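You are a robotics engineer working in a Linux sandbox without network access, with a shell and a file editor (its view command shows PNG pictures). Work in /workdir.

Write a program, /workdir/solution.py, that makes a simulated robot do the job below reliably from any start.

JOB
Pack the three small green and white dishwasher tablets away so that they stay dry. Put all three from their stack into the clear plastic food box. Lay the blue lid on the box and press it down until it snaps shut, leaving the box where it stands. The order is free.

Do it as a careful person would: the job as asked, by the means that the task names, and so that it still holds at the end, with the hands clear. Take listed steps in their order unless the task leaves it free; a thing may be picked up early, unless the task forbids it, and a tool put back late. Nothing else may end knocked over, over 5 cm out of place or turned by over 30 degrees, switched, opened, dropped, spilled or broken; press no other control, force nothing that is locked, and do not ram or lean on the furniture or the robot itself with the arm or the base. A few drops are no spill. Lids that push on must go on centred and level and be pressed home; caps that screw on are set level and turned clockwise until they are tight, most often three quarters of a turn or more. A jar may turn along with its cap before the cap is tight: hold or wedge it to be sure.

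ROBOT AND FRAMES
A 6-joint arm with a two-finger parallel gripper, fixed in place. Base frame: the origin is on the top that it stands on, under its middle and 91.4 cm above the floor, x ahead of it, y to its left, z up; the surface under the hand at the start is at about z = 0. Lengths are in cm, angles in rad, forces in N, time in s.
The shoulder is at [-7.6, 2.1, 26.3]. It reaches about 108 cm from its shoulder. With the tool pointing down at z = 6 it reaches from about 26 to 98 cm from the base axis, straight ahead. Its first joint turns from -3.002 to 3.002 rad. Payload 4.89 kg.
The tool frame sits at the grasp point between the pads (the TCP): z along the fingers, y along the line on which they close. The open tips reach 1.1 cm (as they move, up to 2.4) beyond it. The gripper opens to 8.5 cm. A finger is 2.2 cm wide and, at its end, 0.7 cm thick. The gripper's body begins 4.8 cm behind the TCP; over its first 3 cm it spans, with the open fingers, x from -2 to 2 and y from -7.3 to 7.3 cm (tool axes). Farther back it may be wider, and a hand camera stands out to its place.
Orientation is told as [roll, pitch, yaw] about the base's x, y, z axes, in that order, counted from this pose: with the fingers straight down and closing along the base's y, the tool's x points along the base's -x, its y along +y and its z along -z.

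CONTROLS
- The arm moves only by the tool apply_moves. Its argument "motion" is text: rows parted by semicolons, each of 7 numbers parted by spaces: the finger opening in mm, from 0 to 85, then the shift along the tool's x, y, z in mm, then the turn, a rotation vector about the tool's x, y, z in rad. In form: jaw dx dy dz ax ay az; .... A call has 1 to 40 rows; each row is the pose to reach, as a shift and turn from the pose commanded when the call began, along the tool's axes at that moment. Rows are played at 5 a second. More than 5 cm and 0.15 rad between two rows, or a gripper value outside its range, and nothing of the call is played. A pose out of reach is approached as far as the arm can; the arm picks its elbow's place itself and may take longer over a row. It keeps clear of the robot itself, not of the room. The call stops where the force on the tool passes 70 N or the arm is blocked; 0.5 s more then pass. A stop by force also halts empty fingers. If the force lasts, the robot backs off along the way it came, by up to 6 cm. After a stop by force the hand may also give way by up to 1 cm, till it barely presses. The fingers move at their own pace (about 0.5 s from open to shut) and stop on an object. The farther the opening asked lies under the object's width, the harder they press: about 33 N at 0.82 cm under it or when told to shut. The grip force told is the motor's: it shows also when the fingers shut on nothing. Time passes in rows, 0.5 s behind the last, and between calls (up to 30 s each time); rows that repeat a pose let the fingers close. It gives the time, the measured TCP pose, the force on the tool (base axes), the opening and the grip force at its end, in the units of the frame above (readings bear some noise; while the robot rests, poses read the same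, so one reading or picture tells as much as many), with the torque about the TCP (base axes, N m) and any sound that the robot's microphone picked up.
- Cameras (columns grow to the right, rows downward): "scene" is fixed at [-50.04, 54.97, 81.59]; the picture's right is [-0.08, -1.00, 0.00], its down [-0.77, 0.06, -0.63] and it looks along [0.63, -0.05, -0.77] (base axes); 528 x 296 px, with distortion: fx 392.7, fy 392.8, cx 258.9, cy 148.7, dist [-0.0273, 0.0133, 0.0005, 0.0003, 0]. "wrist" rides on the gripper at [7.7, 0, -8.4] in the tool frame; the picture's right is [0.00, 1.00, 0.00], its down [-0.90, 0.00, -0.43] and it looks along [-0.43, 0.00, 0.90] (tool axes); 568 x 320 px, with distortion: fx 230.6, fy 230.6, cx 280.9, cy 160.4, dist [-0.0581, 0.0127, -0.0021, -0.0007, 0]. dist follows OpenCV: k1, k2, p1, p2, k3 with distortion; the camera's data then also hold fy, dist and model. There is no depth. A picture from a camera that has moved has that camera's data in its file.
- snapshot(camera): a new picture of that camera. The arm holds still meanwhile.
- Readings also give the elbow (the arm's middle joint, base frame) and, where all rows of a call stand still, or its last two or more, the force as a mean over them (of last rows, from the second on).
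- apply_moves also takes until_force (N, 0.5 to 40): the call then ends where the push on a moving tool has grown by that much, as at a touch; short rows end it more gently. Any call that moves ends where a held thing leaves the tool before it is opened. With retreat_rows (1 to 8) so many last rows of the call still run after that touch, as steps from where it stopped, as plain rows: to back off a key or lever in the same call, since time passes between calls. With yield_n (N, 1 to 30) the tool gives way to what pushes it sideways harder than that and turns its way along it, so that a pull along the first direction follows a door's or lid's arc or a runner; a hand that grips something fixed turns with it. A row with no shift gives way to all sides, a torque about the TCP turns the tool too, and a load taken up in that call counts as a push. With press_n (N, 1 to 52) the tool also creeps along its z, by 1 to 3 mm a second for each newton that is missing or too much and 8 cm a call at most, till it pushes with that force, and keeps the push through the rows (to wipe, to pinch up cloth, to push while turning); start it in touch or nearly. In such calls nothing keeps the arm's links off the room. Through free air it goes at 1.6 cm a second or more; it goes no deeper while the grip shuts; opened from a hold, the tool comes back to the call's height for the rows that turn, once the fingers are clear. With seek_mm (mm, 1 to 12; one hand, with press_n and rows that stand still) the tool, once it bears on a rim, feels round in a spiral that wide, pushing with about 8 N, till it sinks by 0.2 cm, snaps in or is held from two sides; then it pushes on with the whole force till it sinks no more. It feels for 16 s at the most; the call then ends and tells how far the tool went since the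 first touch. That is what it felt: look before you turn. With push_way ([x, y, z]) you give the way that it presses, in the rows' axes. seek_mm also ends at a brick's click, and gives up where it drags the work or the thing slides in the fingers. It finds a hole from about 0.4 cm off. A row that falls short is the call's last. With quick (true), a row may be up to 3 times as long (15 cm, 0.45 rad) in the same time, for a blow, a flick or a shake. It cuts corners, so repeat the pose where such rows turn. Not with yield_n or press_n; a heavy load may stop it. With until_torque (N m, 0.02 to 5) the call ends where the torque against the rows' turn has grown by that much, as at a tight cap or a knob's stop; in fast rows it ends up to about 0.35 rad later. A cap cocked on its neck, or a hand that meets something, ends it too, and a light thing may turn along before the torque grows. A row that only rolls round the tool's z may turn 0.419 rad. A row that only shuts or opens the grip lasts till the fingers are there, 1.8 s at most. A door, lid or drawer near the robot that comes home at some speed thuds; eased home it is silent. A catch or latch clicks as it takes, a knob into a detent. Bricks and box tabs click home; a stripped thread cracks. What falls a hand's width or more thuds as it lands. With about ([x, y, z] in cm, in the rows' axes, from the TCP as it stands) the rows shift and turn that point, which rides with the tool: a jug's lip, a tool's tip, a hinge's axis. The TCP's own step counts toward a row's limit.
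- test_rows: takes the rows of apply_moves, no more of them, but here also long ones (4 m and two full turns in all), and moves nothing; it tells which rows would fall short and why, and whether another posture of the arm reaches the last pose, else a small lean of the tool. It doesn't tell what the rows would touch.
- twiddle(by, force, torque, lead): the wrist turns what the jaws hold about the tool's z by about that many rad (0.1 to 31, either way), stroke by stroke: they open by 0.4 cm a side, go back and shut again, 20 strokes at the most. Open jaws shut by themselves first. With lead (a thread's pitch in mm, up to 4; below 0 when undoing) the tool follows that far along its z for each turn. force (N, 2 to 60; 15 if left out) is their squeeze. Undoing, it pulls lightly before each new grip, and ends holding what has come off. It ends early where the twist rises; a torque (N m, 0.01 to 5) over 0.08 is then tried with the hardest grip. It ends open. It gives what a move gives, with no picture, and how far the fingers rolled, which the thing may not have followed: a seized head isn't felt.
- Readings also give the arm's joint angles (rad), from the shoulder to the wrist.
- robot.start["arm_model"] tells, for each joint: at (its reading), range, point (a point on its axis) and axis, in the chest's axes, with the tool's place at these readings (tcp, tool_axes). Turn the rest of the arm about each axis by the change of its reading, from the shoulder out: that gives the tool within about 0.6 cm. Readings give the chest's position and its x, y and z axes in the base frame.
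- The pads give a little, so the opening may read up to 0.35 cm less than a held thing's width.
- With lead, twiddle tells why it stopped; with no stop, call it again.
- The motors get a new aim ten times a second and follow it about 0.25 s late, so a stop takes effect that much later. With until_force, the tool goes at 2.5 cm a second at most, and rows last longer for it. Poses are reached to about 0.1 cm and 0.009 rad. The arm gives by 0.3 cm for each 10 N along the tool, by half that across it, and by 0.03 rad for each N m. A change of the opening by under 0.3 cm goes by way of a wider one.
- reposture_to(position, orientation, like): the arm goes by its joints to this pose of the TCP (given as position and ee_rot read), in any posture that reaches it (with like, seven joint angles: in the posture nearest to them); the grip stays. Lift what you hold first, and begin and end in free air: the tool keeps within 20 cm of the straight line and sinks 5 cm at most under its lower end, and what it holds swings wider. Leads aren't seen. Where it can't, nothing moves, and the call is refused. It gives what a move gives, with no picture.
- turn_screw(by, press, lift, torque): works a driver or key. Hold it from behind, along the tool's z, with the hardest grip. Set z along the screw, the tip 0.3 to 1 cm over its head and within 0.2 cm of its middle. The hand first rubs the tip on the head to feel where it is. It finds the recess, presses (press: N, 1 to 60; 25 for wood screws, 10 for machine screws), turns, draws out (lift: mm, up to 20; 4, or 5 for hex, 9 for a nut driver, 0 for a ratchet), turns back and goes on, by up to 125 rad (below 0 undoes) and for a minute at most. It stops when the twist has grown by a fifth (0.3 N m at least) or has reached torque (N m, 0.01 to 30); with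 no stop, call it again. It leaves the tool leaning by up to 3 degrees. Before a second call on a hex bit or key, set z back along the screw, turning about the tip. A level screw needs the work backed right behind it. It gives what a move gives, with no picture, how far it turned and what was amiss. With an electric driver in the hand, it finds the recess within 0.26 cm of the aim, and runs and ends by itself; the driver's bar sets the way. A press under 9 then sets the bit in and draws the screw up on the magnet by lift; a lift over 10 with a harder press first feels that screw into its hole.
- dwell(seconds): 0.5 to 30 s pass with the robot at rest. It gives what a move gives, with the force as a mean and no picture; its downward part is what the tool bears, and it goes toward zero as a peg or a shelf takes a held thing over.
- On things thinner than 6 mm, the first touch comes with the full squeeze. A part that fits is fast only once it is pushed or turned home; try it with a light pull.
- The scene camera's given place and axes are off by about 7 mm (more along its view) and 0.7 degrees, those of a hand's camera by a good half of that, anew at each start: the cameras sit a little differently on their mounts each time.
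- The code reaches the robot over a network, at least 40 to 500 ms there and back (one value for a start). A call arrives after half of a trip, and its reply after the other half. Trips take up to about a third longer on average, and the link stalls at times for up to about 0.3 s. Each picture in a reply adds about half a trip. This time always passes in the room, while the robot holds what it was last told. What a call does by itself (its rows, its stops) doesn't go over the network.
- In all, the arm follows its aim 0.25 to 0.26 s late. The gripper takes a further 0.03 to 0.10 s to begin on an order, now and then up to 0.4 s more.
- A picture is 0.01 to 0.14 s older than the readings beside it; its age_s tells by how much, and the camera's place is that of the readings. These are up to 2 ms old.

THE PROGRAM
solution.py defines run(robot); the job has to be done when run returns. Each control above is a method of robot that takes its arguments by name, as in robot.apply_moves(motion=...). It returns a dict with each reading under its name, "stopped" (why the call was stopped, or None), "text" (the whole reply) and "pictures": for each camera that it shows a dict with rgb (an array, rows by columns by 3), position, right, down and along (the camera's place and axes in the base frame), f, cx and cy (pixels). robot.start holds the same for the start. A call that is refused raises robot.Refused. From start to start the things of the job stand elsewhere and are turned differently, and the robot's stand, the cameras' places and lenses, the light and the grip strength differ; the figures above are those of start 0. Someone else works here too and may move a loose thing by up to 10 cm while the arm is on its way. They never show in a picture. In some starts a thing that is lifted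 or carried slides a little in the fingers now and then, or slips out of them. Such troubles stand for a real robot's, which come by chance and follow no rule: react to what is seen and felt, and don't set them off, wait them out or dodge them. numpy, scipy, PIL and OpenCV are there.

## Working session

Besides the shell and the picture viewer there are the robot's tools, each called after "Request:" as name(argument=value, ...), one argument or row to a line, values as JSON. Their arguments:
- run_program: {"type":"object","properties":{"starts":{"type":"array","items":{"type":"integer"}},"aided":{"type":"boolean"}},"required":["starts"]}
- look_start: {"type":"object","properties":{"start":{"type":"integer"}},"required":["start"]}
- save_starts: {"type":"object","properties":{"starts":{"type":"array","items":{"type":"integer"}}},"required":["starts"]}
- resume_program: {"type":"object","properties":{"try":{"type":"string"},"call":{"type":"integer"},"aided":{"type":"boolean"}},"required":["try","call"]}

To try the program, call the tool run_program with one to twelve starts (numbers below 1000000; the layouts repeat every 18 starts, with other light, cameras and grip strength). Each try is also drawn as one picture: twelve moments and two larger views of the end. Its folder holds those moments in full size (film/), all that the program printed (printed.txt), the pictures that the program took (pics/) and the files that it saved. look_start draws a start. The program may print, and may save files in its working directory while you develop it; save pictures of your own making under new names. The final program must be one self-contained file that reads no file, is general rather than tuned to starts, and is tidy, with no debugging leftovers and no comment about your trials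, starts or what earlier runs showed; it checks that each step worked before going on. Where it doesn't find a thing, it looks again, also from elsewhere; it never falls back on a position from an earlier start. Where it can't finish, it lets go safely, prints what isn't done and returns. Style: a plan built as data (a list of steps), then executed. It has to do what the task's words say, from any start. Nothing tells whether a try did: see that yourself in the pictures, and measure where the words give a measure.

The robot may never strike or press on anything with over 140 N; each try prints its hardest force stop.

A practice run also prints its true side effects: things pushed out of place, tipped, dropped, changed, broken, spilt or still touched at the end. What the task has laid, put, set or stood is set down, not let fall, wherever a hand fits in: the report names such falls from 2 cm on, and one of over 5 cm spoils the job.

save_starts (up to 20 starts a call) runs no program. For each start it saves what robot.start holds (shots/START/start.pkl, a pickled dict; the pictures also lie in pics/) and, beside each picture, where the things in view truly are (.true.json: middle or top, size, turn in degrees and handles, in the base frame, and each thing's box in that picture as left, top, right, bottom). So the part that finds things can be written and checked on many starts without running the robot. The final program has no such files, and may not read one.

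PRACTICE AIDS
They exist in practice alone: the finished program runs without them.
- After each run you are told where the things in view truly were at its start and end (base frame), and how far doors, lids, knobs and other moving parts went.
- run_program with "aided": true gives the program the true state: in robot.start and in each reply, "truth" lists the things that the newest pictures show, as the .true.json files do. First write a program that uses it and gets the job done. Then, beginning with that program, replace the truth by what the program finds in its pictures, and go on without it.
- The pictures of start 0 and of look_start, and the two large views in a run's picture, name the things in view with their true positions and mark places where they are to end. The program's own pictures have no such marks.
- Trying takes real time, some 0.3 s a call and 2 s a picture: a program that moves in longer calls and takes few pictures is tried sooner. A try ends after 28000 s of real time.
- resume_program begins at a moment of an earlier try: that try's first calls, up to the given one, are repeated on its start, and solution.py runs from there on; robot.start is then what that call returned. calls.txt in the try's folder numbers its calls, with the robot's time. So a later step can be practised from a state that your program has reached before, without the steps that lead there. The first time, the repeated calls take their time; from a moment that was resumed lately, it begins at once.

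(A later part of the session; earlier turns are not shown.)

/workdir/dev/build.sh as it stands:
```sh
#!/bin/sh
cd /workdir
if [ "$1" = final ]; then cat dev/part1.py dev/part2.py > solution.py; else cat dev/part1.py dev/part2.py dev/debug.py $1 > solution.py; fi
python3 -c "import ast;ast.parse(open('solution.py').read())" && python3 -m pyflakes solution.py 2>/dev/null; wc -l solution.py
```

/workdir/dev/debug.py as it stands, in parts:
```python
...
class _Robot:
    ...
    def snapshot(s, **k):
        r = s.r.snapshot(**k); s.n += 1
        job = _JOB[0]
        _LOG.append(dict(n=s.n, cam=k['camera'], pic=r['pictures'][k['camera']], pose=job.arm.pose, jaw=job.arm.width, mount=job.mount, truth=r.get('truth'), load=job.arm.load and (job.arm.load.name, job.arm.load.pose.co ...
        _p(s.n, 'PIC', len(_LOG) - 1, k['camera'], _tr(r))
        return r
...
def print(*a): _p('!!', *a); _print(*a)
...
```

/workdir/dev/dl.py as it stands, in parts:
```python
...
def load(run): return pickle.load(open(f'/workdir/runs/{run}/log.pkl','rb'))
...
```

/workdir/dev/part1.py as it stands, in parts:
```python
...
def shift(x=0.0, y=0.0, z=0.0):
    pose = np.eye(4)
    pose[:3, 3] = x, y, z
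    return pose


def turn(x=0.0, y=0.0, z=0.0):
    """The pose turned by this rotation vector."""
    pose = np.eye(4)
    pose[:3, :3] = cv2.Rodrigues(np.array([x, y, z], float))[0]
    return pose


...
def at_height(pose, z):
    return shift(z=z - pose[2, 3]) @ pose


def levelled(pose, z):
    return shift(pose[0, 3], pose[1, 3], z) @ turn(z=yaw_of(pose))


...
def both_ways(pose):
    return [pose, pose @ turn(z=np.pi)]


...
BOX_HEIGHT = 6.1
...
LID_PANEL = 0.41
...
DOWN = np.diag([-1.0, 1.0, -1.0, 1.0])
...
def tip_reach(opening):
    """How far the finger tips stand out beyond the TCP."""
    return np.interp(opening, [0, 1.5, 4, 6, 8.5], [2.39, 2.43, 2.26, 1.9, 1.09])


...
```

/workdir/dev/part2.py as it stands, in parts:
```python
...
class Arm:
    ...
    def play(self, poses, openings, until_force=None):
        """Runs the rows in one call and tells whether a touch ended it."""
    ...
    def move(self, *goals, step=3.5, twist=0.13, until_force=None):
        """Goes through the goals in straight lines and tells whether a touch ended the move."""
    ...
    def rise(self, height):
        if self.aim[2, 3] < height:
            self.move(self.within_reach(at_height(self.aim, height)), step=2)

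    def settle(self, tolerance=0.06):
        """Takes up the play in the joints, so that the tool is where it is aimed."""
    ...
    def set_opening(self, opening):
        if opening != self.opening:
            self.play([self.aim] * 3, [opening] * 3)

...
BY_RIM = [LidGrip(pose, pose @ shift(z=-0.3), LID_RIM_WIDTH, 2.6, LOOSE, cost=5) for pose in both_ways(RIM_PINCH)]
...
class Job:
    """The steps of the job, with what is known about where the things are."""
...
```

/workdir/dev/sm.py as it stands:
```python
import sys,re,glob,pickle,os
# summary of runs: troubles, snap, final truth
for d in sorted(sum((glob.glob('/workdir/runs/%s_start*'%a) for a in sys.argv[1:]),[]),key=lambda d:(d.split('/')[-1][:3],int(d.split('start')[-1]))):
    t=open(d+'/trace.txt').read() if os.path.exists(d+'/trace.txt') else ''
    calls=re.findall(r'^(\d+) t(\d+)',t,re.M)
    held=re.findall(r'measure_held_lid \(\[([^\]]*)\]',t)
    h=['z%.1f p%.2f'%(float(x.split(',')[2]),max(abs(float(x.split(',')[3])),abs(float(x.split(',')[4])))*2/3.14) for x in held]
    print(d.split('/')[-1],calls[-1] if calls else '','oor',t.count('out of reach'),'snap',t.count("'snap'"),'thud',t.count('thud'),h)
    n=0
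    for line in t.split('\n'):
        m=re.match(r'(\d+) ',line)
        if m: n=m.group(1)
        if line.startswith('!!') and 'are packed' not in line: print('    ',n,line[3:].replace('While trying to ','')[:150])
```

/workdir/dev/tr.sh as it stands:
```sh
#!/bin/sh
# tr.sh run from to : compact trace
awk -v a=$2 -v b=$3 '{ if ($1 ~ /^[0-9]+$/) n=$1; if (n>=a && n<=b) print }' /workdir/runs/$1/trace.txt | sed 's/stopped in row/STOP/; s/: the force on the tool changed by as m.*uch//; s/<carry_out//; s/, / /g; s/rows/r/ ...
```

Request:
run_program(
  starts=[1,7,9,18,20,21,22,23],
  aided=true,
)

```text
start 1: the program ran to its end; ended at 392 s after 178 calls; force stops 0; side effects: none; picture: runs/031_start1/film.png
truly, at the start (base frame, cm): dishwasher tablet middle [4.0, 45.0, 4.0], turned -90.0 degrees; food box top [-1.4, 57.7, 0.4], turned -70.0 degrees; dishwasher tablet middle [4.0, 45.0, 2.4], turned -90.0 degrees; dishwasher tablet middle [4.0, 45.0, 0.8], turned -90.0 degrees; food box middle [-1.4, 57.7, 3.0], turned -70.0 degrees; teacup middle [31.5, 43.5, 3.1], turned 160.0 degrees; kettle lid middle [55.1, 68.4, 21.5], turned to -0.0 degrees (shut 0.0, open 82.0); dinner plate middle [29.5, 63.5, 1.3], turned -90.0 degrees; kettle switch middle [45.4, 63.2, 3.8], turned to 0.0 degrees (shut 0.0, open 14.0); mug middle [32.5, 30.0, 4.8], turned 110.0 degrees; dish brush middle [19.5, 32.0, 2.0], turned -87.0 degrees; kettle middle [55.0, 65.6, 11.4], turned -90.0 degrees; tumbler middle [41.0, 80.0, 4.6], turned -90.0 degrees
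truly, at the end (base frame, cm): food box middle [-1.2, 56.8, 3.0], turned -70.0 degrees; lid middle [-1.2, 56.8, 5.9], turned -70.0 degrees; dinner plate middle [29.5, 63.5, 1.3], turned -90.0 degrees; teacup middle [31.5, 43.5, 3.1], turned 160.0 degrees; dish brush middle [19.5, 32.0, 2.0], turned -87.0 degrees; dishwasher program dial middle [-7.2, 69.8, -13.7], turned to 0.0 degrees (shut 0.0, open 240.0); dishwasher start button middle [-6.3, 41.8, -14.3], slid to -0.0 (shut 0.0, open 0.2); cereal bowl middle [25.0, 86.0, 3.4], turned -90.0 degrees
truly, parts that move: kettle lid turns from 0 (shut) to 82 (open) degrees: -0 at the start, -0 to -0 on the way, -0 at the end; kettle switch turns from 0 (shut) to 14 (open) degrees: 0 at the start, 0 to 0 on the way, 0 at the end; dishwasher program dial turns from 0 (shut) to 240 (open) degrees: 0 at the start, 0 to 0 on the way, 0 at the end; kitchen scale tare button slides from 0 (shut) to 2 (open) mm: -0 at the start, -0 to -0 on the way, -0 at the end; end drawer slides from 0 (shut) to 420 (open) mm: 0 at the start, 0 to 0 on the way, 0 at the end; dial turns from 0 (shut) to 355 (open) degrees: 0 at the start, 0 to 0 on the way, 0 at the end; dishwasher start button slides from 0 (shut) to 2 (open) mm: -0 at the start, -0 to -0 on the way, -0 at the end; top drawer slides from 0 (shut) to 420 (open) mm: 0 at the start, 0 to 0 on the way, 0 at the end
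While trying to lay the lid on the box: the lid is no longer in the fingers.
While trying to lay the lid on the box: the lid is no longer in the fingers.
While trying to lay the lid on the box: the lid did not come down over the box's rim.
The tablets are packed and the lid is shut.

start 7: the program ran to its end; ended at 218 s after 116 calls; force stops 0; side effects: none; picture: runs/031_start7/film.png
truly, at the start (base frame, cm): dishwasher tablet middle [4.0, 40.0, 4.0], turned -90.0 degrees; food box top [-1.5, 52.4, 0.4], turned -157.0 degrees; dishwasher tablet middle [4.0, 40.0, 2.4], turned -90.0 degrees; dishwasher tablet middle [4.0, 40.0, 0.8], turned -90.0 degrees; food box middle [-1.5, 52.4, 3.0], turned -157.0 degrees
truly, at the end (base frame, cm): dishwasher tablet middle [-5.4, 50.2, 1.2], turned -66.0 degrees; food box middle [-1.1, 52.1, 3.0], turned -157.0 degrees; lid middle [-1.1, 52.1, 5.9], turned 23.0 degrees; dinner plate middle [29.5, 58.5, 1.3], turned -90.0 degrees; dish brush middle [19.5, 27.0, 2.0], turned -87.0 degrees; teacup middle [31.5, 38.5, 3.1], turned 160.0 degrees; dishwasher program dial middle [-7.2, 64.8, -13.7], turned to 0.0 degrees (shut 0.0, open 240.0); dishwasher start button middle [-6.3, 36.8, -14.3], slid to -0.0 (shut 0.0, open 0.2); dishwasher power button middle [-6.3, 70.8, -14.3], slid to -0.0 (shut 0.0, open 0.2)
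truly, parts that move: dishwasher program dial turns from 0 (shut) to 240 (open) degrees: 0 at the start, 0 to 0 on the way, 0 at the end; dishwasher power button slides from 0 (shut) to 2 (open) mm: -0 at the start, -0 to -0 on the way, -0 at the end; kitchen scale tare button slides from 0 (shut) to 2 (open) mm: -0 at the start, -0 to -0 on the way, -0 at the end; end drawer slides from 0 (shut) to 420 (open) mm: 0 at the start, 0 to 0 on the way, 0 at the end; dishwasher start button slides from 0 (shut) to 2 (open) mm: -0 at the start, -0 to -0 on the way, -0 at the end; top drawer slides from 0 (shut) to 420 (open) mm: 0 at the start, 0 to 0 on the way, 0 at the end; kettle switch turns from 0 (shut) to 14 (open) degrees: 0 at the start, 0 to 0 on the way, 0 at the end
The tablets are packed and the lid is shut.

start 9: the program ran to its end; ended at 221 s after 109 calls; force stops 0; side effects: none; picture: runs/031_start9/film.png
truly, at the start (base frame, cm): dishwasher tablet middle [4.0, 45.0, 4.0], turned -90.0 degrees; food box top [2.0, 64.0, 0.4], turned 76.0 degrees; dishwasher tablet middle [4.0, 45.0, 2.4], turned -90.0 degrees; dishwasher tablet middle [4.0, 45.0, 0.8], turned -90.0 degrees; food box middle [2.0, 64.0, 3.0], turned 76.0 degrees
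truly, at the end (base frame, cm): food box middle [2.5, 64.2, 3.0], turned 76.0 degrees; lid middle [2.5, 64.2, 6.1], turned 76.0 degrees; dinner plate middle [29.5, 63.5, 1.3], turned -90.0 degrees; cereal bowl middle [25.0, 86.0, 3.4], turned -90.0 degrees; teacup middle [31.5, 43.5, 3.1], turned 160.0 degrees; dish brush middle [19.5, 32.0, 2.0], turned -87.0 degrees
truly, parts that move: dishwasher program dial turns from 0 (shut) to 240 (open) degrees: 0 at the start, 0 to 0 on the way, 0 at the end; kitchen scale tare button slides from 0 (shut) to 2 (open) mm: -0 at the start, -0 to -0 on the way, -0 at the end; end drawer slides from 0 (shut) to 420 (open) mm: 0 at the start, 0 to 0 on the way, 0 at the end; kettle switch turns from 0 (shut) to 14 (open) degrees: 0 at the start, 0 to 0 on the way, 0 at the end
The tablets are packed and the lid is shut.

start 18: the program ran to its end; ended at 195 s after 111 calls; force stops 0; side effects: none; picture: runs/031_start18/film.png
truly, at the start (base frame, cm): dishwasher tablet middle [4.0, 40.0, 4.0], turned -90.0 degrees; food box top [1.1, 57.0, 0.4], turned -61.0 degrees; dishwasher tablet middle [4.0, 40.0, 2.4], turned -90.0 degrees; dishwasher tablet middle [4.0, 40.0, 0.8], turned -90.0 degrees; food box middle [1.1, 57.0, 3.0], turned -61.0 degrees; dinner plate middle [29.5, 58.5, 1.3], turned -90.0 degrees; kettle lid middle [55.1, 63.4, 21.5], turned to -0.0 degrees (shut 0.0, open 82.0); teacup middle [31.5, 38.5, 3.1], turned 160.0 degrees; kettle switch middle [45.4, 58.2, 3.8], turned to 0.0 degrees (shut 0.0, open 14.0); cereal bowl middle [25.0, 81.0, 3.4], turned -90.0 degrees; kettle middle [55.0, 60.6, 11.4], turned -90.0 degrees; tumbler middle [41.0, 75.0, 4.6], turned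 -90.0 degrees; mug middle [32.5, 25.0, 4.8], turned 110.0 degrees
truly, at the end (base frame, cm): food box middle [1.1, 56.4, 3.0], turned -61.0 degrees; lid middle [1.1, 56.4, 5.9], turned -61.0 degrees; dinner plate middle [29.5, 58.5, 1.3], turned -90.0 degrees; cereal bowl middle [25.0, 81.0, 3.4], turned -90.0 degrees; teacup middle [31.5, 38.5, 3.1], turned 160.0 degrees; dish brush middle [19.5, 27.0, 2.0], turned -87.0 degrees
truly, parts that move: kettle lid turns from 0 (shut) to 82 (open) degrees: -0 at the start, -0 to -0 on the way, -0 at the end; kettle switch turns from 0 (shut) to 14 (open) degrees: 0 at the start, 0 to 0 on the way, 0 at the end; kitchen scale tare button slides from 0 (shut) to 2 (open) mm: -0 at the start, -0 to -0 on the way, -0 at the end; end drawer slides from 0 (shut) to 420 (open) mm: 0 at the start, 0 to 0 on the way, 0 at the end; dial turns from 0 (shut) to 355 (open) degrees: 0 at the start, 0 to 0 on the way, 0 at the end; dishwasher start button slides from 0 (shut) to 2 (open) mm: -0 at the start, -0 to -0 on the way, -0 at the end; top drawer slides from 0 (shut) to 420 (open) mm: 0 at the start, 0 to 0 on the way, 0 at the end
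The tablets are packed and the lid is shut.

start 20: the program ran to its end; ended at 199 s after 108 calls; force stops 0; side effects: none; picture: runs/031_start20/film.png
truly, at the start (base frame, cm): dishwasher tablet middle [31.1, 32.5, 4.0], turned -135.0 degrees; food box top [44.0, 54.3, 0.4], turned 151.0 degrees; dishwasher tablet middle [31.1, 32.5, 2.4], turned -135.0 degrees; dishwasher tablet middle [31.1, 32.5, 0.8], turned -135.0 degrees; food box middle [44.0, 54.3, 3.0], turned 151.0 degrees; dinner plate middle [62.2, 27.6, 1.3], turned -135.0 degrees; teacup middle [49.5, 12.0, 3.1], turned 115.0 degrees; dish brush middle [32.9, 12.4, 2.0], turned -132.0 degrees
truly, at the end (base frame, cm): food box middle [44.0, 54.0, 3.0], turned 151.0 degrees; lid middle [44.0, 54.0, 5.9], turned -29.0 degrees; cereal bowl middle [74.9, 46.7, 3.4], turned -135.0 degrees; dishwasher program dial middle [40.7, 58.0, -13.7], turned to 0.0 degrees (shut 0.0, open 240.0); dishwasher power button middle [45.5, 61.6, -14.3], slid to -0.0 (shut 0.0, open 0.2); dinner plate middle [62.2, 27.6, 1.3], turned -135.0 degrees
truly, parts that move: dishwasher program dial turns from 0 (shut) to 240 (open) degrees: 0 at the start, 0 to 0 on the way, 0 at the end; dishwasher power button slides from 0 (shut) to 2 (open) mm: -0 at the start, -0 to -0 on the way, -0 at the end; kitchen scale tare button slides from 0 (shut) to 2 (open) mm: -0 at the start, -0 to -0 on the way, -0 at the end; end drawer slides from 0 (shut) to 420 (open) mm: 0 at the start, 0 to 0 on the way, 0 at the end; dishwasher start button slides from 0 (shut) to 2 (open) mm: -0 at the start, -0 to -0 on the way, -0 at the end; top drawer slides from 0 (shut) to 420 (open) mm: 0 at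 the start, 0 to 0 on the way, 0 at the end; kettle switch turns from 0 (shut) to 14 (open) degrees: 0 at the start, 0 to 0 on the way, 0 at the end
The tablets are packed and the lid is shut.

start 21: the program ran to its end; ended at 195 s after 106 calls; force stops 0; side effects: none; picture: runs/031_start21/film.png
truly, at the start (base frame, cm): dishwasher tablet middle [4.0, 40.0, 4.0], turned -90.0 degrees; food box top [2.0, 62.0, 0.4], turned -11.0 degrees; dishwasher tablet middle [4.0, 40.0, 2.4], turned -90.0 degrees; dishwasher tablet middle [4.0, 40.0, 0.8], turned -90.0 degrees; food box middle [2.0, 62.0, 3.0], turned -11.0 degrees
truly, at the end (base frame, cm): food box middle [2.3, 61.6, 3.0], turned -11.0 degrees; lid middle [2.3, 61.6, 5.9], turned -11.0 degrees; cereal bowl middle [25.0, 81.0, 3.4], turned -90.0 degrees; dinner plate middle [29.5, 58.5, 1.3], turned -90.0 degrees
truly, parts that move: dishwasher program dial turns from 0 (shut) to 240 (open) degrees: 0 at the start, 0 to 0 on the way, 0 at the end; kitchen scale tare button slides from 0 (shut) to 2 (open) mm: -0 at the start, -0 to -0 on the way, -0 at the end; top drawer slides from 0 (shut) to 420 (open) mm: 0 at the start, 0 to 0 on the way, 0 at the end; kettle switch turns from 0 (shut) to 14 (open) degrees: 0 at the start, 0 to 0 on the way, 0 at the end
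The tablets are packed and the lid is shut.

start 22: the program ran to its end; ended at 198 s after 109 calls; force stops 0; side effects: none; picture: runs/031_start22/film.png
truly, at the start (base frame, cm): dishwasher tablet middle [4.0, 40.0, 4.0], turned -90.0 degrees; dishwasher tablet middle [4.0, 40.0, 2.4], turned -90.0 degrees; dishwasher tablet middle [4.0, 40.0, 0.8], turned -90.0 degrees; food box middle [2.3, 62.2, 3.0], turned -30.0 degrees; teacup middle [31.5, 38.5, 3.1], turned 160.0 degrees; kettle lid middle [55.1, 63.4, 21.5], turned to -0.0 degrees (shut 0.0, open 82.0); mug middle [32.5, 25.0, 4.8], turned 110.0 degrees; kettle switch middle [45.4, 58.2, 3.8], turned to 0.0 degrees (shut 0.0, open 14.0); kettle middle [55.0, 60.6, 11.4], turned -90.0 degrees; dinner plate middle [29.5, 58.5, 1.3], turned -90.0 degrees; sheet of paper middle [55.0, 28.8, 0.0], its own corners [[42.8, 16.0, 0.1], [64.3, 13.8, 0.1], [67.2, 41.5, 0.0], [45.7, 43.8, 0.0]], 100% lying open; dish brush middle [19.5, 27.0, 2.0], turned -87.0 degrees; kettle base middle [55.0, 63.8, 1.2], turned -90.0 degrees; sponge middle [31.5, 10.0, 1.6]; tumbler middle [41.0, 75.0, 4.6], turned -90.0 degrees
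truly, at the end (base frame, cm): dishwasher tablet middle [2.2, 61.6, 1.2], turned -120.0 degrees; food box middle [2.2, 61.7, 3.0], turned -30.0 degrees; lid middle [2.2, 61.6, 6.1], turned -30.0 degrees; cereal bowl middle [25.0, 81.0, 3.4], turned -90.0 degrees; dinner plate middle [29.5, 58.5, 1.3], turned -90.0 degrees; teacup middle [31.5, 38.5, 3.1], turned 160.0 degrees; teaspoon middle [24.0, 93.0, 0.7], turned 7.0 degrees
truly, parts that move: kettle lid turns from 0 (shut) to 82 (open) degrees: -0 at the start, -0 to -0 on the way, -0 at the end; kettle switch turns from 0 (shut) to 14 (open) degrees: 0 at the start, 0 to 0 on the way, 0 at the end; kitchen scale tare button slides from 0 (shut) to 2 (open) mm: -0 at the start, -0 to -0 on the way, -0 at the end; end drawer slides from 0 (shut) to 420 (open) mm: 0 at the start, 0 to 0 on the way, 0 at the end; dial turns from 0 (shut) to 355 (open) degrees: 0 at the start, 0 to 0 on the way, 0 at the end
The tablets are packed and the lid is shut.

start 23: the program ran to its end; ended at 284 s after 129 calls; force stops 0; side effects: none; picture: runs/031_start23/film.png
truly, at the start (base frame, cm): dishwasher tablet middle [4.0, 40.0, 4.0], turned -90.0 degrees; food box top [-0.5, 59.8, 0.4], turned -111.0 degrees; dishwasher tablet middle [4.0, 40.0, 2.4], turned -90.0 degrees; dishwasher tablet middle [4.0, 40.0, 0.8], turned -90.0 degrees; food box middle [-0.5, 59.8, 3.0], turned -111.0 degrees; lid middle [4.0, 83.0, 1.8], turned -90.0 degrees; dishwasher program dial middle [-7.2, 64.8, -13.7], turned to 0.0 degrees (shut 0.0, open 240.0); dishwasher power button middle [-6.3, 70.8, -14.3], slid to -0.0 (shut 0.0, open 0.2)
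truly, at the end (base frame, cm): food box middle [0.2, 60.1, 3.0], turned -110.0 degrees; lid middle [0.2, 60.1, 5.9], turned 70.0 degrees; dishwasher program dial middle [-7.2, 64.8, -13.7], turned to 0.0 degrees (shut 0.0, open 240.0); dinner plate middle [29.5, 58.5, 1.3], turned -90.0 degrees; cereal bowl middle [25.0, 81.0, 3.4], turned -90.0 degrees; dishwasher power button middle [-6.3, 70.8, -14.3], slid to -0.0 (shut 0.0, open 0.2)
truly, parts that move: dishwasher program dial turns from 0 (shut) to 240 (open) degrees: 0 at the start, 0 to 0 on the way, 0 at the end; dishwasher power button slides from 0 (shut) to 2 (open) mm: -0 at the start, -0 to -0 on the way, -0 at the end; kitchen scale tare button slides from 0 (shut) to 2 (open) mm: -0 at the start, -0 to -0 on the way, -0 at the end; end drawer slides from 0 (shut) to 420 (open) mm: 0 at the start, 0 to 0 on the way, 0 at the end; dishwasher start button slides from 0 (shut) to 2 (open) mm: -0 at the start, -0 to -0 on the way, -0 at the end; kettle switch turns from 0 (shut) to 14 (open) degrees: 0 at the start, 0 to 0 on the way, 0 at the end; top drawer slides from 0 (shut) to 420 (open) mm: 0 at the start, 0 to 0 on the way, 0 at the end
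While trying to put tablet 3 of 3 into the box: the tablet is no longer in the fingers.
The tablets are packed and the lid is shut.
```

```bash
cd /workdir && python3 dev/sm.py 031; for r in 031_start9 031_start22 031_start21; do echo $r; tail -n 22 runs/$r/trace.txt | sed 's/dish \[[^]]*\] [-0-9.]* t[0-9]* | //g; s/stopped in row/STOP/; s/: the force on the tool changed by as m.*uch//; s/, / /g' | grep -v "travel<loc\|release\|set_open\|see_lid" | cut -c1-190; done
```

```text
031_start1 ('178', '391') oor 0 snap 1 thud 0 ['z-0.6 p0.00', 'z-1.0 p0.04', 'z-1.4 p0.09', 'z-1.5 p0.11', 'z-0.6 p0.00', 'z-0.6 p0.00', 'z-0.6 p0.00']
     81 lay the lid on the box: the lid is no longer in the fingers.
     100 lay the lid on the box: the lid is no longer in the fingers.
     129 lay the lid on the box: the lid did not come down over the box's rim.
031_start7 ('116', '218') oor 0 snap 1 thud 0 ['z-0.5 p0.01', 'z-0.5 p0.01', 'z-0.5 p0.01']
031_start9 ('109', '220') oor 0 snap 1 thud 0 ['z-0.6 p0.00', 'z-0.6 p0.00', 'z-0.6 p0.00']
031_start18 ('111', '195') oor 0 snap 1 thud 0 ['z-0.6 p0.00', 'z-0.6 p0.00', 'z-0.6 p0.01']
031_start20 ('108', '199') oor 0 snap 1 thud 0 ['z-0.6 p0.00', 'z-0.6 p0.00', 'z-0.6 p0.00']
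031_start21 ('106', '195') oor 0 snap 1 thud 0 ['z-0.7 p0.00', 'z-0.7 p0.00', 'z-0.7 p0.00']
031_start22 ('109', '198') oor 0 snap 1 thud 0 ['z-0.6 p0.00', 'z-1.0 p0.04', 'z-1.1 p0.04']
031_start23 ('129', '284') oor 0 snap 1 thud 0 ['z-0.6 p0.00', 'z-1.3 p0.08', 'z-1.3 p0.08']
     63 put tablet 3 of 3 into the box: the tablet is no longer in the fingers.
031_start9
92 t184 move<follow<hook_lid_on 15 rows 1.2 [3.0 72.13 9.79] [-0.133 -0.124 1.346] [0.1 -1.0 -0.3] 5.0 22.0  
93 t186 move<follow<hook_lid_on 5 rows 3 [3.12 72.69 9.82] [-0.134 -0.124 1.346] [-0.1 -0.7 0.1] 5.0 22.2  
94 t189 move<follow<hook_lid_on 11 rows 1.2 [3.5 73.26 7.74] [-0.133 -0.005 1.337] [0.4 1.1 0.0] 5.0 22.0 STOP 11  
95 t191 move<follow<hook_lid_on 5 rows 3 [4.26 72.99 7.78] [-0.127 0.005 1.328] [0.4 -0.6 -1.1] 5.0 21.9  
96 t194 move<follow<hook_lid_on 12 rows 1.2 [4.67 72.89 7.15] [0.005 0.007 1.326] [0.8 0.1 0.6] 5.0 22.1  
97 t197 move<follow<hook_lid_on 14 rows 1.2 [4.69 72.85 6.72] [0.005 0.007 1.326] [-1.1 0.0 0.5] 5.0 21.7 STOP 11  
98 PIC 22 wrist food [2.5 64.1 3.0] 76.0 t0 | lid [2.5 64.1 6.1] 76.0 t0
     measure_held_lid ([-9.005 -0.087 -0.622 0.002 -0.0 -3.14] '(2.59 64.09 6.16 y76.1 t0.4)')
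100 t201 move<let_go<hook_lid_on 6 rows  [4.76 73.25 12.59] [0.005 0.007 1.326] [0.3 -0.1 0.0] 5.46 0.1  
102 PIC 23 wrist food [2.5 64.1 3.0] 76.0 t0 | lid [2.5 64.1 6.1] 76.0 t0
104 t209 move<press_lid<carry_out 4 rows  [2.58 64.06 10.37] [0.003 -0.001 -0.237] [-0.2 -0.3 0.2] 0.0 18.6  
105 t215 move<press_lid<carry_out 39 rows 20 [2.65 64.16 8.89] [0.003 -0.001 -0.237] [-0.4 -0.1 2.6] 0.0 13.1 STOP 29  [('heard' 'snap')]
106 t216 move<press_lid<carry_out 3 rows  [2.56 64.06 10.27] [0.004 -0.002 -0.246] [0.9 -0.4 -0.9] 0.0 19.0  
108 PIC 24 wrist food [2.5 64.2 3.0] 76.0 t0 | lid [2.5 64.2 6.1] 76.0 t0
109 t220 move<rise<withdraw 6 rows  [4.09 63.69 25.06] [0.004 -0.002 -0.246] [-0.4 -0.2 0.3] 0.0 18.3  
!! The tablets are packed and the lid is shut.
031_start22
92 t163 move<follow<hook_lid_on 15 rows 1.2 [9.87 58.79 9.8] [-0.136 -0.073 -0.51] [0.0 0.0 -0.1] 5.0 33.1  
93 t165 move<follow<hook_lid_on 5 rows 3 [10.41 58.52 9.87] [-0.136 -0.073 -0.51] [-0.4 1.0 -0.2] 5.0 32.9  
94 t167 move<follow<hook_lid_on 11 rows 1.2 [10.87 57.99 7.83] [-0.131 0.043 -0.53] [-0.1 0.7 0.1] 5.0 32.8  
95 t169 move<follow<hook_lid_on 5 rows 3 [10.56 57.53 7.77] [-0.131 0.044 -0.532] [-0.6 0.8 -0.4] 5.0 32.4  
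96 t172 move<follow<hook_lid_on 12 rows 1.2 [10.21 57.13 7.2] [-0.004 0.045 -0.52] [0.6 0.5 -0.1] 5.0 32.6  
97 t175 move<follow<hook_lid_on 14 rows 1.2 [10.17 57.16 6.78] [-0.004 0.048 -0.52] [0.2 0.3 0.7] 5.0 32.8 STOP 11  
98 PIC 22 wrist food [2.3 61.6 3.0] -30.0 t0 | lid [2.3 61.7 6.1] -30.0 t0
     measure_held_lid ([-9.068 0.051 -1.053 -0.068 0.0 3.14] '(2.29 61.73 6.16 y-29.9 t0.3)')
100 t179 move<let_go<hook_lid_on 6 rows  [10.68 56.72 12.61] [-0.004 0.046 -0.52] [0.0 0.2 -0.2] 5.5 0.0  
102 PIC 23 wrist food [2.2 61.6 3.0] -30.0 t0 | lid [2.2 61.6 6.1] -30.0 t0
104 t187 move<press_lid<carry_out 5 rows  [2.28 61.54 10.27] [-0.002 -0.004 1.043] [0.1 -0.1 -1.2] 0.0 26.1  
105 t193 move<press_lid<carry_out 39 rows 20 [2.27 61.72 8.9] [-0.002 -0.004 1.043] [0.1 0.6 2.9] 0.0 24.5 STOP 29  [('heard' 'snap')]
106 t194 move<press_lid<carry_out 3 rows  [2.45 61.47 10.33] [-0.005 0.005 1.052] [0.2 0.0 0.2] 0.0 25.8  
108 PIC 24 wrist food [2.2 61.7 3.0] -30.0 t0 | lid [2.2 61.6 6.1] -30.0 t0
109 t198 move<rise<withdraw 6 rows  [3.3 63.12 24.74] [-0.005 0.003 1.052] [-0.5 -0.3 -0.1] 0.0 26.4  
!! The tablets are packed and the lid is shut.
031_start21
89 t160 move<follow<hook_lid_on 15 rows 1.2 [10.26 61.37 9.76] [-0.131 -0.115 -0.171] [-0.8 -0.4 0.1] 4.98 39.5  
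90 t162 move<follow<hook_lid_on 5 rows 3 [10.97 61.27 9.83] [-0.131 -0.113 -0.171] [-1.2 -0.3 0.6] 4.98 39.3  
91 t165 move<follow<hook_lid_on 11 rows 1.2 [11.43 60.93 7.77] [-0.131 0.002 -0.189] [0.1 0.2 0.9] 4.98 39.3  
92 t167 move<follow<hook_lid_on 5 rows 3 [11.24 60.22 7.74] [-0.131 0.002 -0.189] [0.3 0.0 0.6] 4.98 39.7  
93 t170 move<follow<hook_lid_on 12 rows 1.2 [11.16 59.86 7.14] [0.002 0.007 -0.19] [0.4 0.0 -0.4] 4.98 39.4  
94 t172 move<follow<hook_lid_on 14 rows 1.2 [11.17 59.86 6.79] [0.0 0.007 -0.19] [0.1 0.0 1.5] 4.98 38.9 STOP 8 a 
95 PIC 22 wrist food [2.3 61.5 3.0] -11.0 t0 | lid [2.3 61.5 6.1] -11.0 t0
     measure_held_lid ([-8.993 0.05 -0.711 0.006 0.0 -3.136] '(2.34 61.61 6.14 y-10.5 t0.2)')
97 t176 move<let_go<hook_lid_on 6 rows  [11.61 59.7 12.57] [0.0 0.007 -0.19] [-0.6 0.3 0.8] 5.52 0.1  
99 PIC 23 wrist food [2.3 61.5 3.0] -11.0 t0 | lid [2.3 61.5 6.1] -11.0 t0
101 t183 move<press_lid<carry_out 4 rows  [2.25 61.59 10.43] [0.002 0.003 1.389] [0.4 0.3 0.7] 0.0 30.5  
102 t190 move<press_lid<carry_out 39 rows 20 [2.36 61.6 8.8] [0.002 0.002 1.389] [0.2 -0.2 3.0] 0.0 31.7 STOP 32  [('heard' 'snap')]
103 t191 move<press_lid<carry_out 3 rows  [2.36 61.49 10.32] [-0.005 0.0 1.389] [0.4 0.4 0.2] 0.0 30.4  
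105 PIC 24 wrist food [2.3 61.6 3.0] -11.0 t0 | lid [2.3 61.6 5.9] -11.0 t0
106 t195 move<rise<withdraw 6 rows  [2.66 63.25 24.9] [-0.005 0.0 1.389] [0.3 0.1 -0.4] 0.0 30.9  
!! The tablets are packed and the lid is shut.
```

```bash
cd /workdir && n=$(grep -B8 "did not come down" runs/031_start1/trace.txt | grep -o "^[0-9]*" | tail -1); dev/tr.sh 031_start1 $((n-14)) $((n+1)) 200 | grep -v "^[0-9]* t[0-9]* \(set_open\|settle\)" | sed 's/dish \[[^]]*\] [-0-9.]* t[0-9]* | //g'
```

```text
115 t255 grasp<pick_up_lid<lay_lid 4 r  [3.58 79.97 2.49] [-0.002 0.002 -1.582] [0.1 0.3 -0.1] 5.0 27.9  
116 t258 move<carry_lid<hook_lid_on 10 r  [3.6 79.98 11.1] [-0.002 0.002 -1.582] [0.1 0.5 -0.1] 5.0 27.4  
117 PIC 28 wrist food [-1.4 57.7 3.0] -70.0 t0 | lid [3.7 89.0 10.4] -91.0 t0
     measure_held_lid ([-9.071 -0.014 -0.586 -0.001 -0.0 3.134] '(3.69 89.05 10.53 y88.9 t0.1)')
118 t262 move<carry_lid<hook_lid_on 14 r  [2.32 50.23 13.51] [-0.129 -0.123 -1.208] [-0.1 -0.4 -0.4] 5.0 28.9  
119 PIC 29 wrist food [-1.4 57.7 3.0] -70.0 t0 | lid [-0.9 58.5 11.4] -69.0 t12
     measure_held_lid ([-9.172 0.042 -0.965 -0.069 0.0 3.131] '(-0.95 58.60 11.43 y-70.7 t12.1)')
120 t264 move<hook_lid_on<lay_lid 3 r  [2.33 50.07 11.35] [-0.128 -0.077 -1.209] [0.5 -0.5 -0.5] 5.0 27.8  
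124 t271 move<follow<hook_lid_on 15 r 1.2 [2.35 50.13 9.78] [-0.127 -0.075 -1.21] [-0.3 0.1 0.4] 5.0 28.1  
125 t273 move<follow<hook_lid_on 5 r 3 [2.56 49.54 9.8] [-0.127 -0.073 -1.21] [-0.2 0.2 0.4] 5.0 27.8  
126 t275 move<follow<hook_lid_on 11 r 1.2 [2.52 49.41 9.1] [-0.128 -0.037 -1.209] [-0.2 0.1 -0.8] 5.0 28.5 STOP 6 a 
127 PIC 30 wrist food [-1.0 57.3 3.0] -70.0 t0 | lid [-0.8 57.8 7.3] -69.0 t11
     measure_held_lid ([-9.127 -0.024 -1.421 -0.149 0.001 3.13] '(-0.88 57.82 7.36 y-70.0 t10.6)')
128 t278 move<follow<hook_lid_on 14 r 3.5 [2.6 49.19 8.76] [-0.129 0.031 -1.229] [0.2 -0.3 0.0] 5.0 28.4 STOP 7 a 
129 PIC 31 wrist food [-1.0 57.2 3.0] -70.0 t0 | lid [-0.6 57.7 7.5] -70.0 t9
     measure_held_lid ([-9.143 -0.013 -1.504 -0.166 0.001 3.129] '(-0.67 57.77 7.55 y-70.6 t8.6)')
!! While trying to lay the lid on the box: the lid did not come down over the box's rim.
130 t281 move<carry_lid<put_back 6 r  [2.58 49.21 12.79] [-0.129 0.031 -1.229] [0.7 -0.6 -0.6] 5.0 27.5  
```

```bash
cd /workdir/dev && head -c 1500 x3.py; echo ------; head -c 1500 x4.py; echo; grep -l "pull" *.py; tail -n 3 ../runs/031_start9/calls.txt | cut -c1-200; python3 - <<'E'
import pickle
L=pickle.load(open('/workdir/runs/031_start9/log.pkl','rb'))
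print([t for t in L[-1]['truth'] if t['name'] in ('lid','food box')])
L=pickle.load(open('/workdir/runs/031_start21/log.pkl','rb'))
print([t for t in L[-1]['truth'] if t['name'] in ('lid','food box')])
E
```

```text
def _true_lid():
    return [(t['centre'], t.get('yaw'), t.get('tilt')) for t in _LOG[-1]['truth'] if t['name'] == 'lid']
def _exp(robot):
    job = Job(robot); arm = job.arm
    job.box = shift(2.3, 62.2) @ turn(z=np.radians(-30)); job.lid = shift(4, 83, 1.9) @ turn(z=np.pi / 2)
    job.line_up_camera()
    for trial in range(14):
        lid = job.locate("lid", job.lid, job.see_lid, lambda l: job.viewpoints(arm.outward(l), height=15, ahead=6)[0])
        frame = min(both_ways(lid), key=lambda fr: arm.distance(fr @ shift(x=9)))
        hand = shift(x=8.5 + 1.1 - 0.35, z=-1.5 + tip_reach(5)) @ turn(z=np.pi)
        grip = frame @ hand @ DOWN
        out = frame @ shift(x=1.0) @ hand @ DOWN
        arm.set_opening(5.8)
        arm.travel(at_height(out, 10))
        if arm.move(out, step=0.4, until_force=3): print('touch')
        arm.settle()
        arm.move(grip, step=0.12)
        ops = [5.8, 5.45, 5.45, 5.1, 5.1, 4.75, 4.75]
        arm.play([frame @ shift(x=-0.04 * k) @ hand @ DOWN for k in range(len(ops))], ops)
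        frame = arm.pose @ inv(shift(x=9.5, z=-1.5 + tip_reach(5)) @ turn(z=np.pi) @ DOWN)
        try:
            arm.grasp("lid", frame, 5.0, opening=0.0)
        except Trouble as t:
            print(t); arm.rise(14); continue
        res = []
        def held(v):
            r = fit(lid_edges, v, arm.pose @ arm.load.pose, LOOSE, (24, 14, 8, 5, 3, 2, 2))
            t = _true_lid()
            res.append('%s m%.1f s%.1f dz%s t%s w%.2f' % (np.round(to_vecto------


def _exp(robot):
    job = Job(robot); arm = job.arm
    arm.opening = 0.0
    arm.rise(14)
    arm.set_opening(2.6)
    frame = shift(-1.04, 59.5, 6.1) @ turn(z=np.radians(69.1))
    grip = min((f @ h @ DOWN for f in both_ways(frame) for h in both_ways(LID_GRIP)), key=arm.awkwardness)
    arm.move(at_height(grip, 14)); arm.move(shift(z=0.3) @ grip, step=0.4, until_force=3); arm.settle(); arm.move(grip); arm.settle()
    arm.play([arm.aim] * 4, [0.0] * 4)
    for k in range(3):
        arm.move(shift(z=0.7) @ arm.aim, step=0.2)
        r = robot.snapshot(camera='wrist'); print(arm.width, arm.reading.get('heard'), _tr(r)[-100:])
    arm.move(shift(z=-2.0) @ arm.aim, step=0.2)
    arm.set_opening(2.6); arm.rise(15)
_run = _exp

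107 218.0 s apply_moves
108 218.2 s snapshot
109 220.4 s apply_moves
[{'name': 'food box', 'top': [2.5, 64.2, 0.4], 'size': [13.0, 5.8], 'yaw': 76.0}, {'name': 'food box', 'centre': [2.5, 64.2, 3.0], 'size': [16.2, 9.0, 6.1], 'yaw': 76.0, 'tilt': 0, 'foot_top_z': [0.0, 6.1]}, {'name': 'lid', 'centre': [2.5, 64.2, 6.1], 'size': [17.0, 9.8, 1.7], 'yaw': 76.0, 'tilt': 0, 'foot_top_z': [5.2, 6.9]}]
[{'name': 'food box', 'top': [2.3, 61.6, 0.4], 'size': [13.0, 5.8], 'yaw': -11.0}, {'name': 'food box', 'centre': [2.3, 61.6, 3.0], 'size': [16.2, 9.0, 6.1], 'yaw': -11.0, 'tilt': 0, 'foot_top_z': [0.0, 6.1]}, {'name': 'lid', 'centre': [2.3, 61.6, 5.9], 'size': [17.0, 9.8, 1.7], 'yaw': -11.0, 'tilt': 0, 'foot_top_z': [5.1, 6.8]}]
```

```bash
cd /workdir/dev && cat > x6.py <<'E'


def _exp(robot):
    job = Job(robot); arm = job.arm
    arm.opening = 0.0
    frame = shift(2.55, 64.15, 6.1) @ turn(z=np.radians(76))
    def show(tag):
        r = robot.snapshot(camera='wrist'); print(tag, arm.reading.get('heard'), [(t['name'], t['centre'], t.get('foot_top_z')) for t in r['truth'] if t['name'] in ('lid', 'food box') and 'centre' in t])
    for along, force in ((0, 35), (5, 30), (-5, 30)):
        tips = levelled(frame, BOX_HEIGHT + LID_PANEL) @ shift(x=along)
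        touch = min((side @ DOWN @ shift(z=-tip_reach(0)) for side in both_ways(tips @ turn(z=np.pi / 2))), key=arm.awkwardness)
        arm.move(shift(z=1.5) @ touch, step=2)
        arm.move(shift(z=-2.2) @ touch, step=0.095, until_force=force)
        h = arm.reading.get('heard'), arm.reading['stopped'], arm.reading['position']
        arm.move(shift(z=3.5) @ touch, step=1)
        show(str(h))
    arm.rise(14); arm.set_opening(2.6)
    grip = min((f @ g.pose for f in both_ways(frame) for g in BY_RIM), key=arm.awkwardness)
    arm.move(at_height(grip, 14)); arm.move(shift(z=0.3) @ grip, step=0.4, until_force=3); arm.settle(); arm.move(grip); arm.settle()
    arm.play([arm.aim] * 4, [0.0] * 4)
    for k in range(2):
        arm.move(shift(z=0.7) @ arm.aim, step=0.2); show('lift %.2f' % arm.width)
    arm.move(shift(z=-1.4) @ arm.aim, step=0.2)
    arm.set_opening(2.6); arm.rise(15)
_run = _exp
E
./build.sh dev/x6.py
```

```text
1293 solution.py
```

Request:
resume_program(
  try="031_start9",
  call=109,
  aided=true,
)

```text
start 9: the program ran to its end; ended at 280 s after 30 calls; force stops 0; side effects: none; picture: runs/032_start9/film.png
truly, at the start (base frame, cm): dishwasher tablet middle [4.0, 45.0, 4.0], turned -90.0 degrees; food box top [2.0, 64.0, 0.4], turned 76.0 degrees; dishwasher tablet middle [4.0, 45.0, 2.4], turned -90.0 degrees; dishwasher tablet middle [4.0, 45.0, 0.8], turned -90.0 degrees; food box middle [2.0, 64.0, 3.0], turned 76.0 degrees
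truly, at the end (base frame, cm): food box middle [2.5, 64.4, 3.0], turned 76.0 degrees; lid middle [2.5, 64.4, 6.1], turned 76.0 degrees; dinner plate middle [29.5, 63.5, 1.3], turned -90.0 degrees; cereal bowl middle [25.0, 86.0, 3.4], turned -90.0 degrees; dish brush middle [19.5, 32.0, 2.0], turned -87.0 degrees; tumbler middle [41.0, 80.0, 4.6], turned -90.0 degrees; teaspoon middle [24.0, 98.0, 0.7], turned 7.0 degrees; mug middle [32.5, 30.0, 4.8], turned 110.0 degrees
truly, parts that move: dishwasher program dial turns from 0 (shut) to 240 (open) degrees: 0 at the start, 0 to 0 on the way, 0 at the end; end drawer slides from 0 (shut) to 420 (open) mm: 0 at the start, 0 to 0 on the way, 0 at the end; dial turns from 0 (shut) to 355 (open) degrees: 0 at the start, 0 to 0 on the way, 0 at the end; kettle switch turns from 0 (shut) to 14 (open) degrees: 0 at the start, 0 to 0 on the way, 0 at the end; top drawer slides from 0 (shut) to 420 (open) mm: 0 at the start, 0 to 0 on the way, 0 at the end
(None, "stopped in row 32: the force on the tool changed by as much as was asked; the commanded pose now lies on the row's line, as far along as the tool got", [2.53, 64.13, 8.91]) None [('food box', [2.5, 64.3, 3.0], [0.0, 6.1]), ('lid', [2.5, 64.3, 6.1], [5.2, 6.9])]
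(None, "stopped in row 30: the force on the tool changed by as much as was asked; the commanded pose now lies on the row's line, as far along as the tool got", [3.8, 69.03, 8.9]) None [('food box', [2.5, 64.4, 3.0], [0.0, 6.1]), ('lid', [2.5, 64.3, 6.1], [5.2, 6.9])]
(None, "stopped in row 30: the force on the tool changed by as much as was asked; the commanded pose now lies on the row's line, as far along as the tool got", [1.28, 59.3, 8.89]) None [('food box', [2.5, 64.5, 3.0], [0.0, 6.1]), ('lid', [2.5, 64.4, 6.1], [5.2, 6.9])]
lift 1.22 None [('food box', [2.5, 64.4, 3.8], [0.7, 6.9]), ('lid', [2.6, 64.3, 6.8], [5.9, 7.7])]
lift 1.22 None [('food box', [2.5, 64.4, 4.5], [1.4, 7.6]), ('lid', [2.5, 64.4, 7.5], [6.6, 8.4])]
```

```bash
cd /workdir && dev/build.sh
```

```text
1268 solution.py
```

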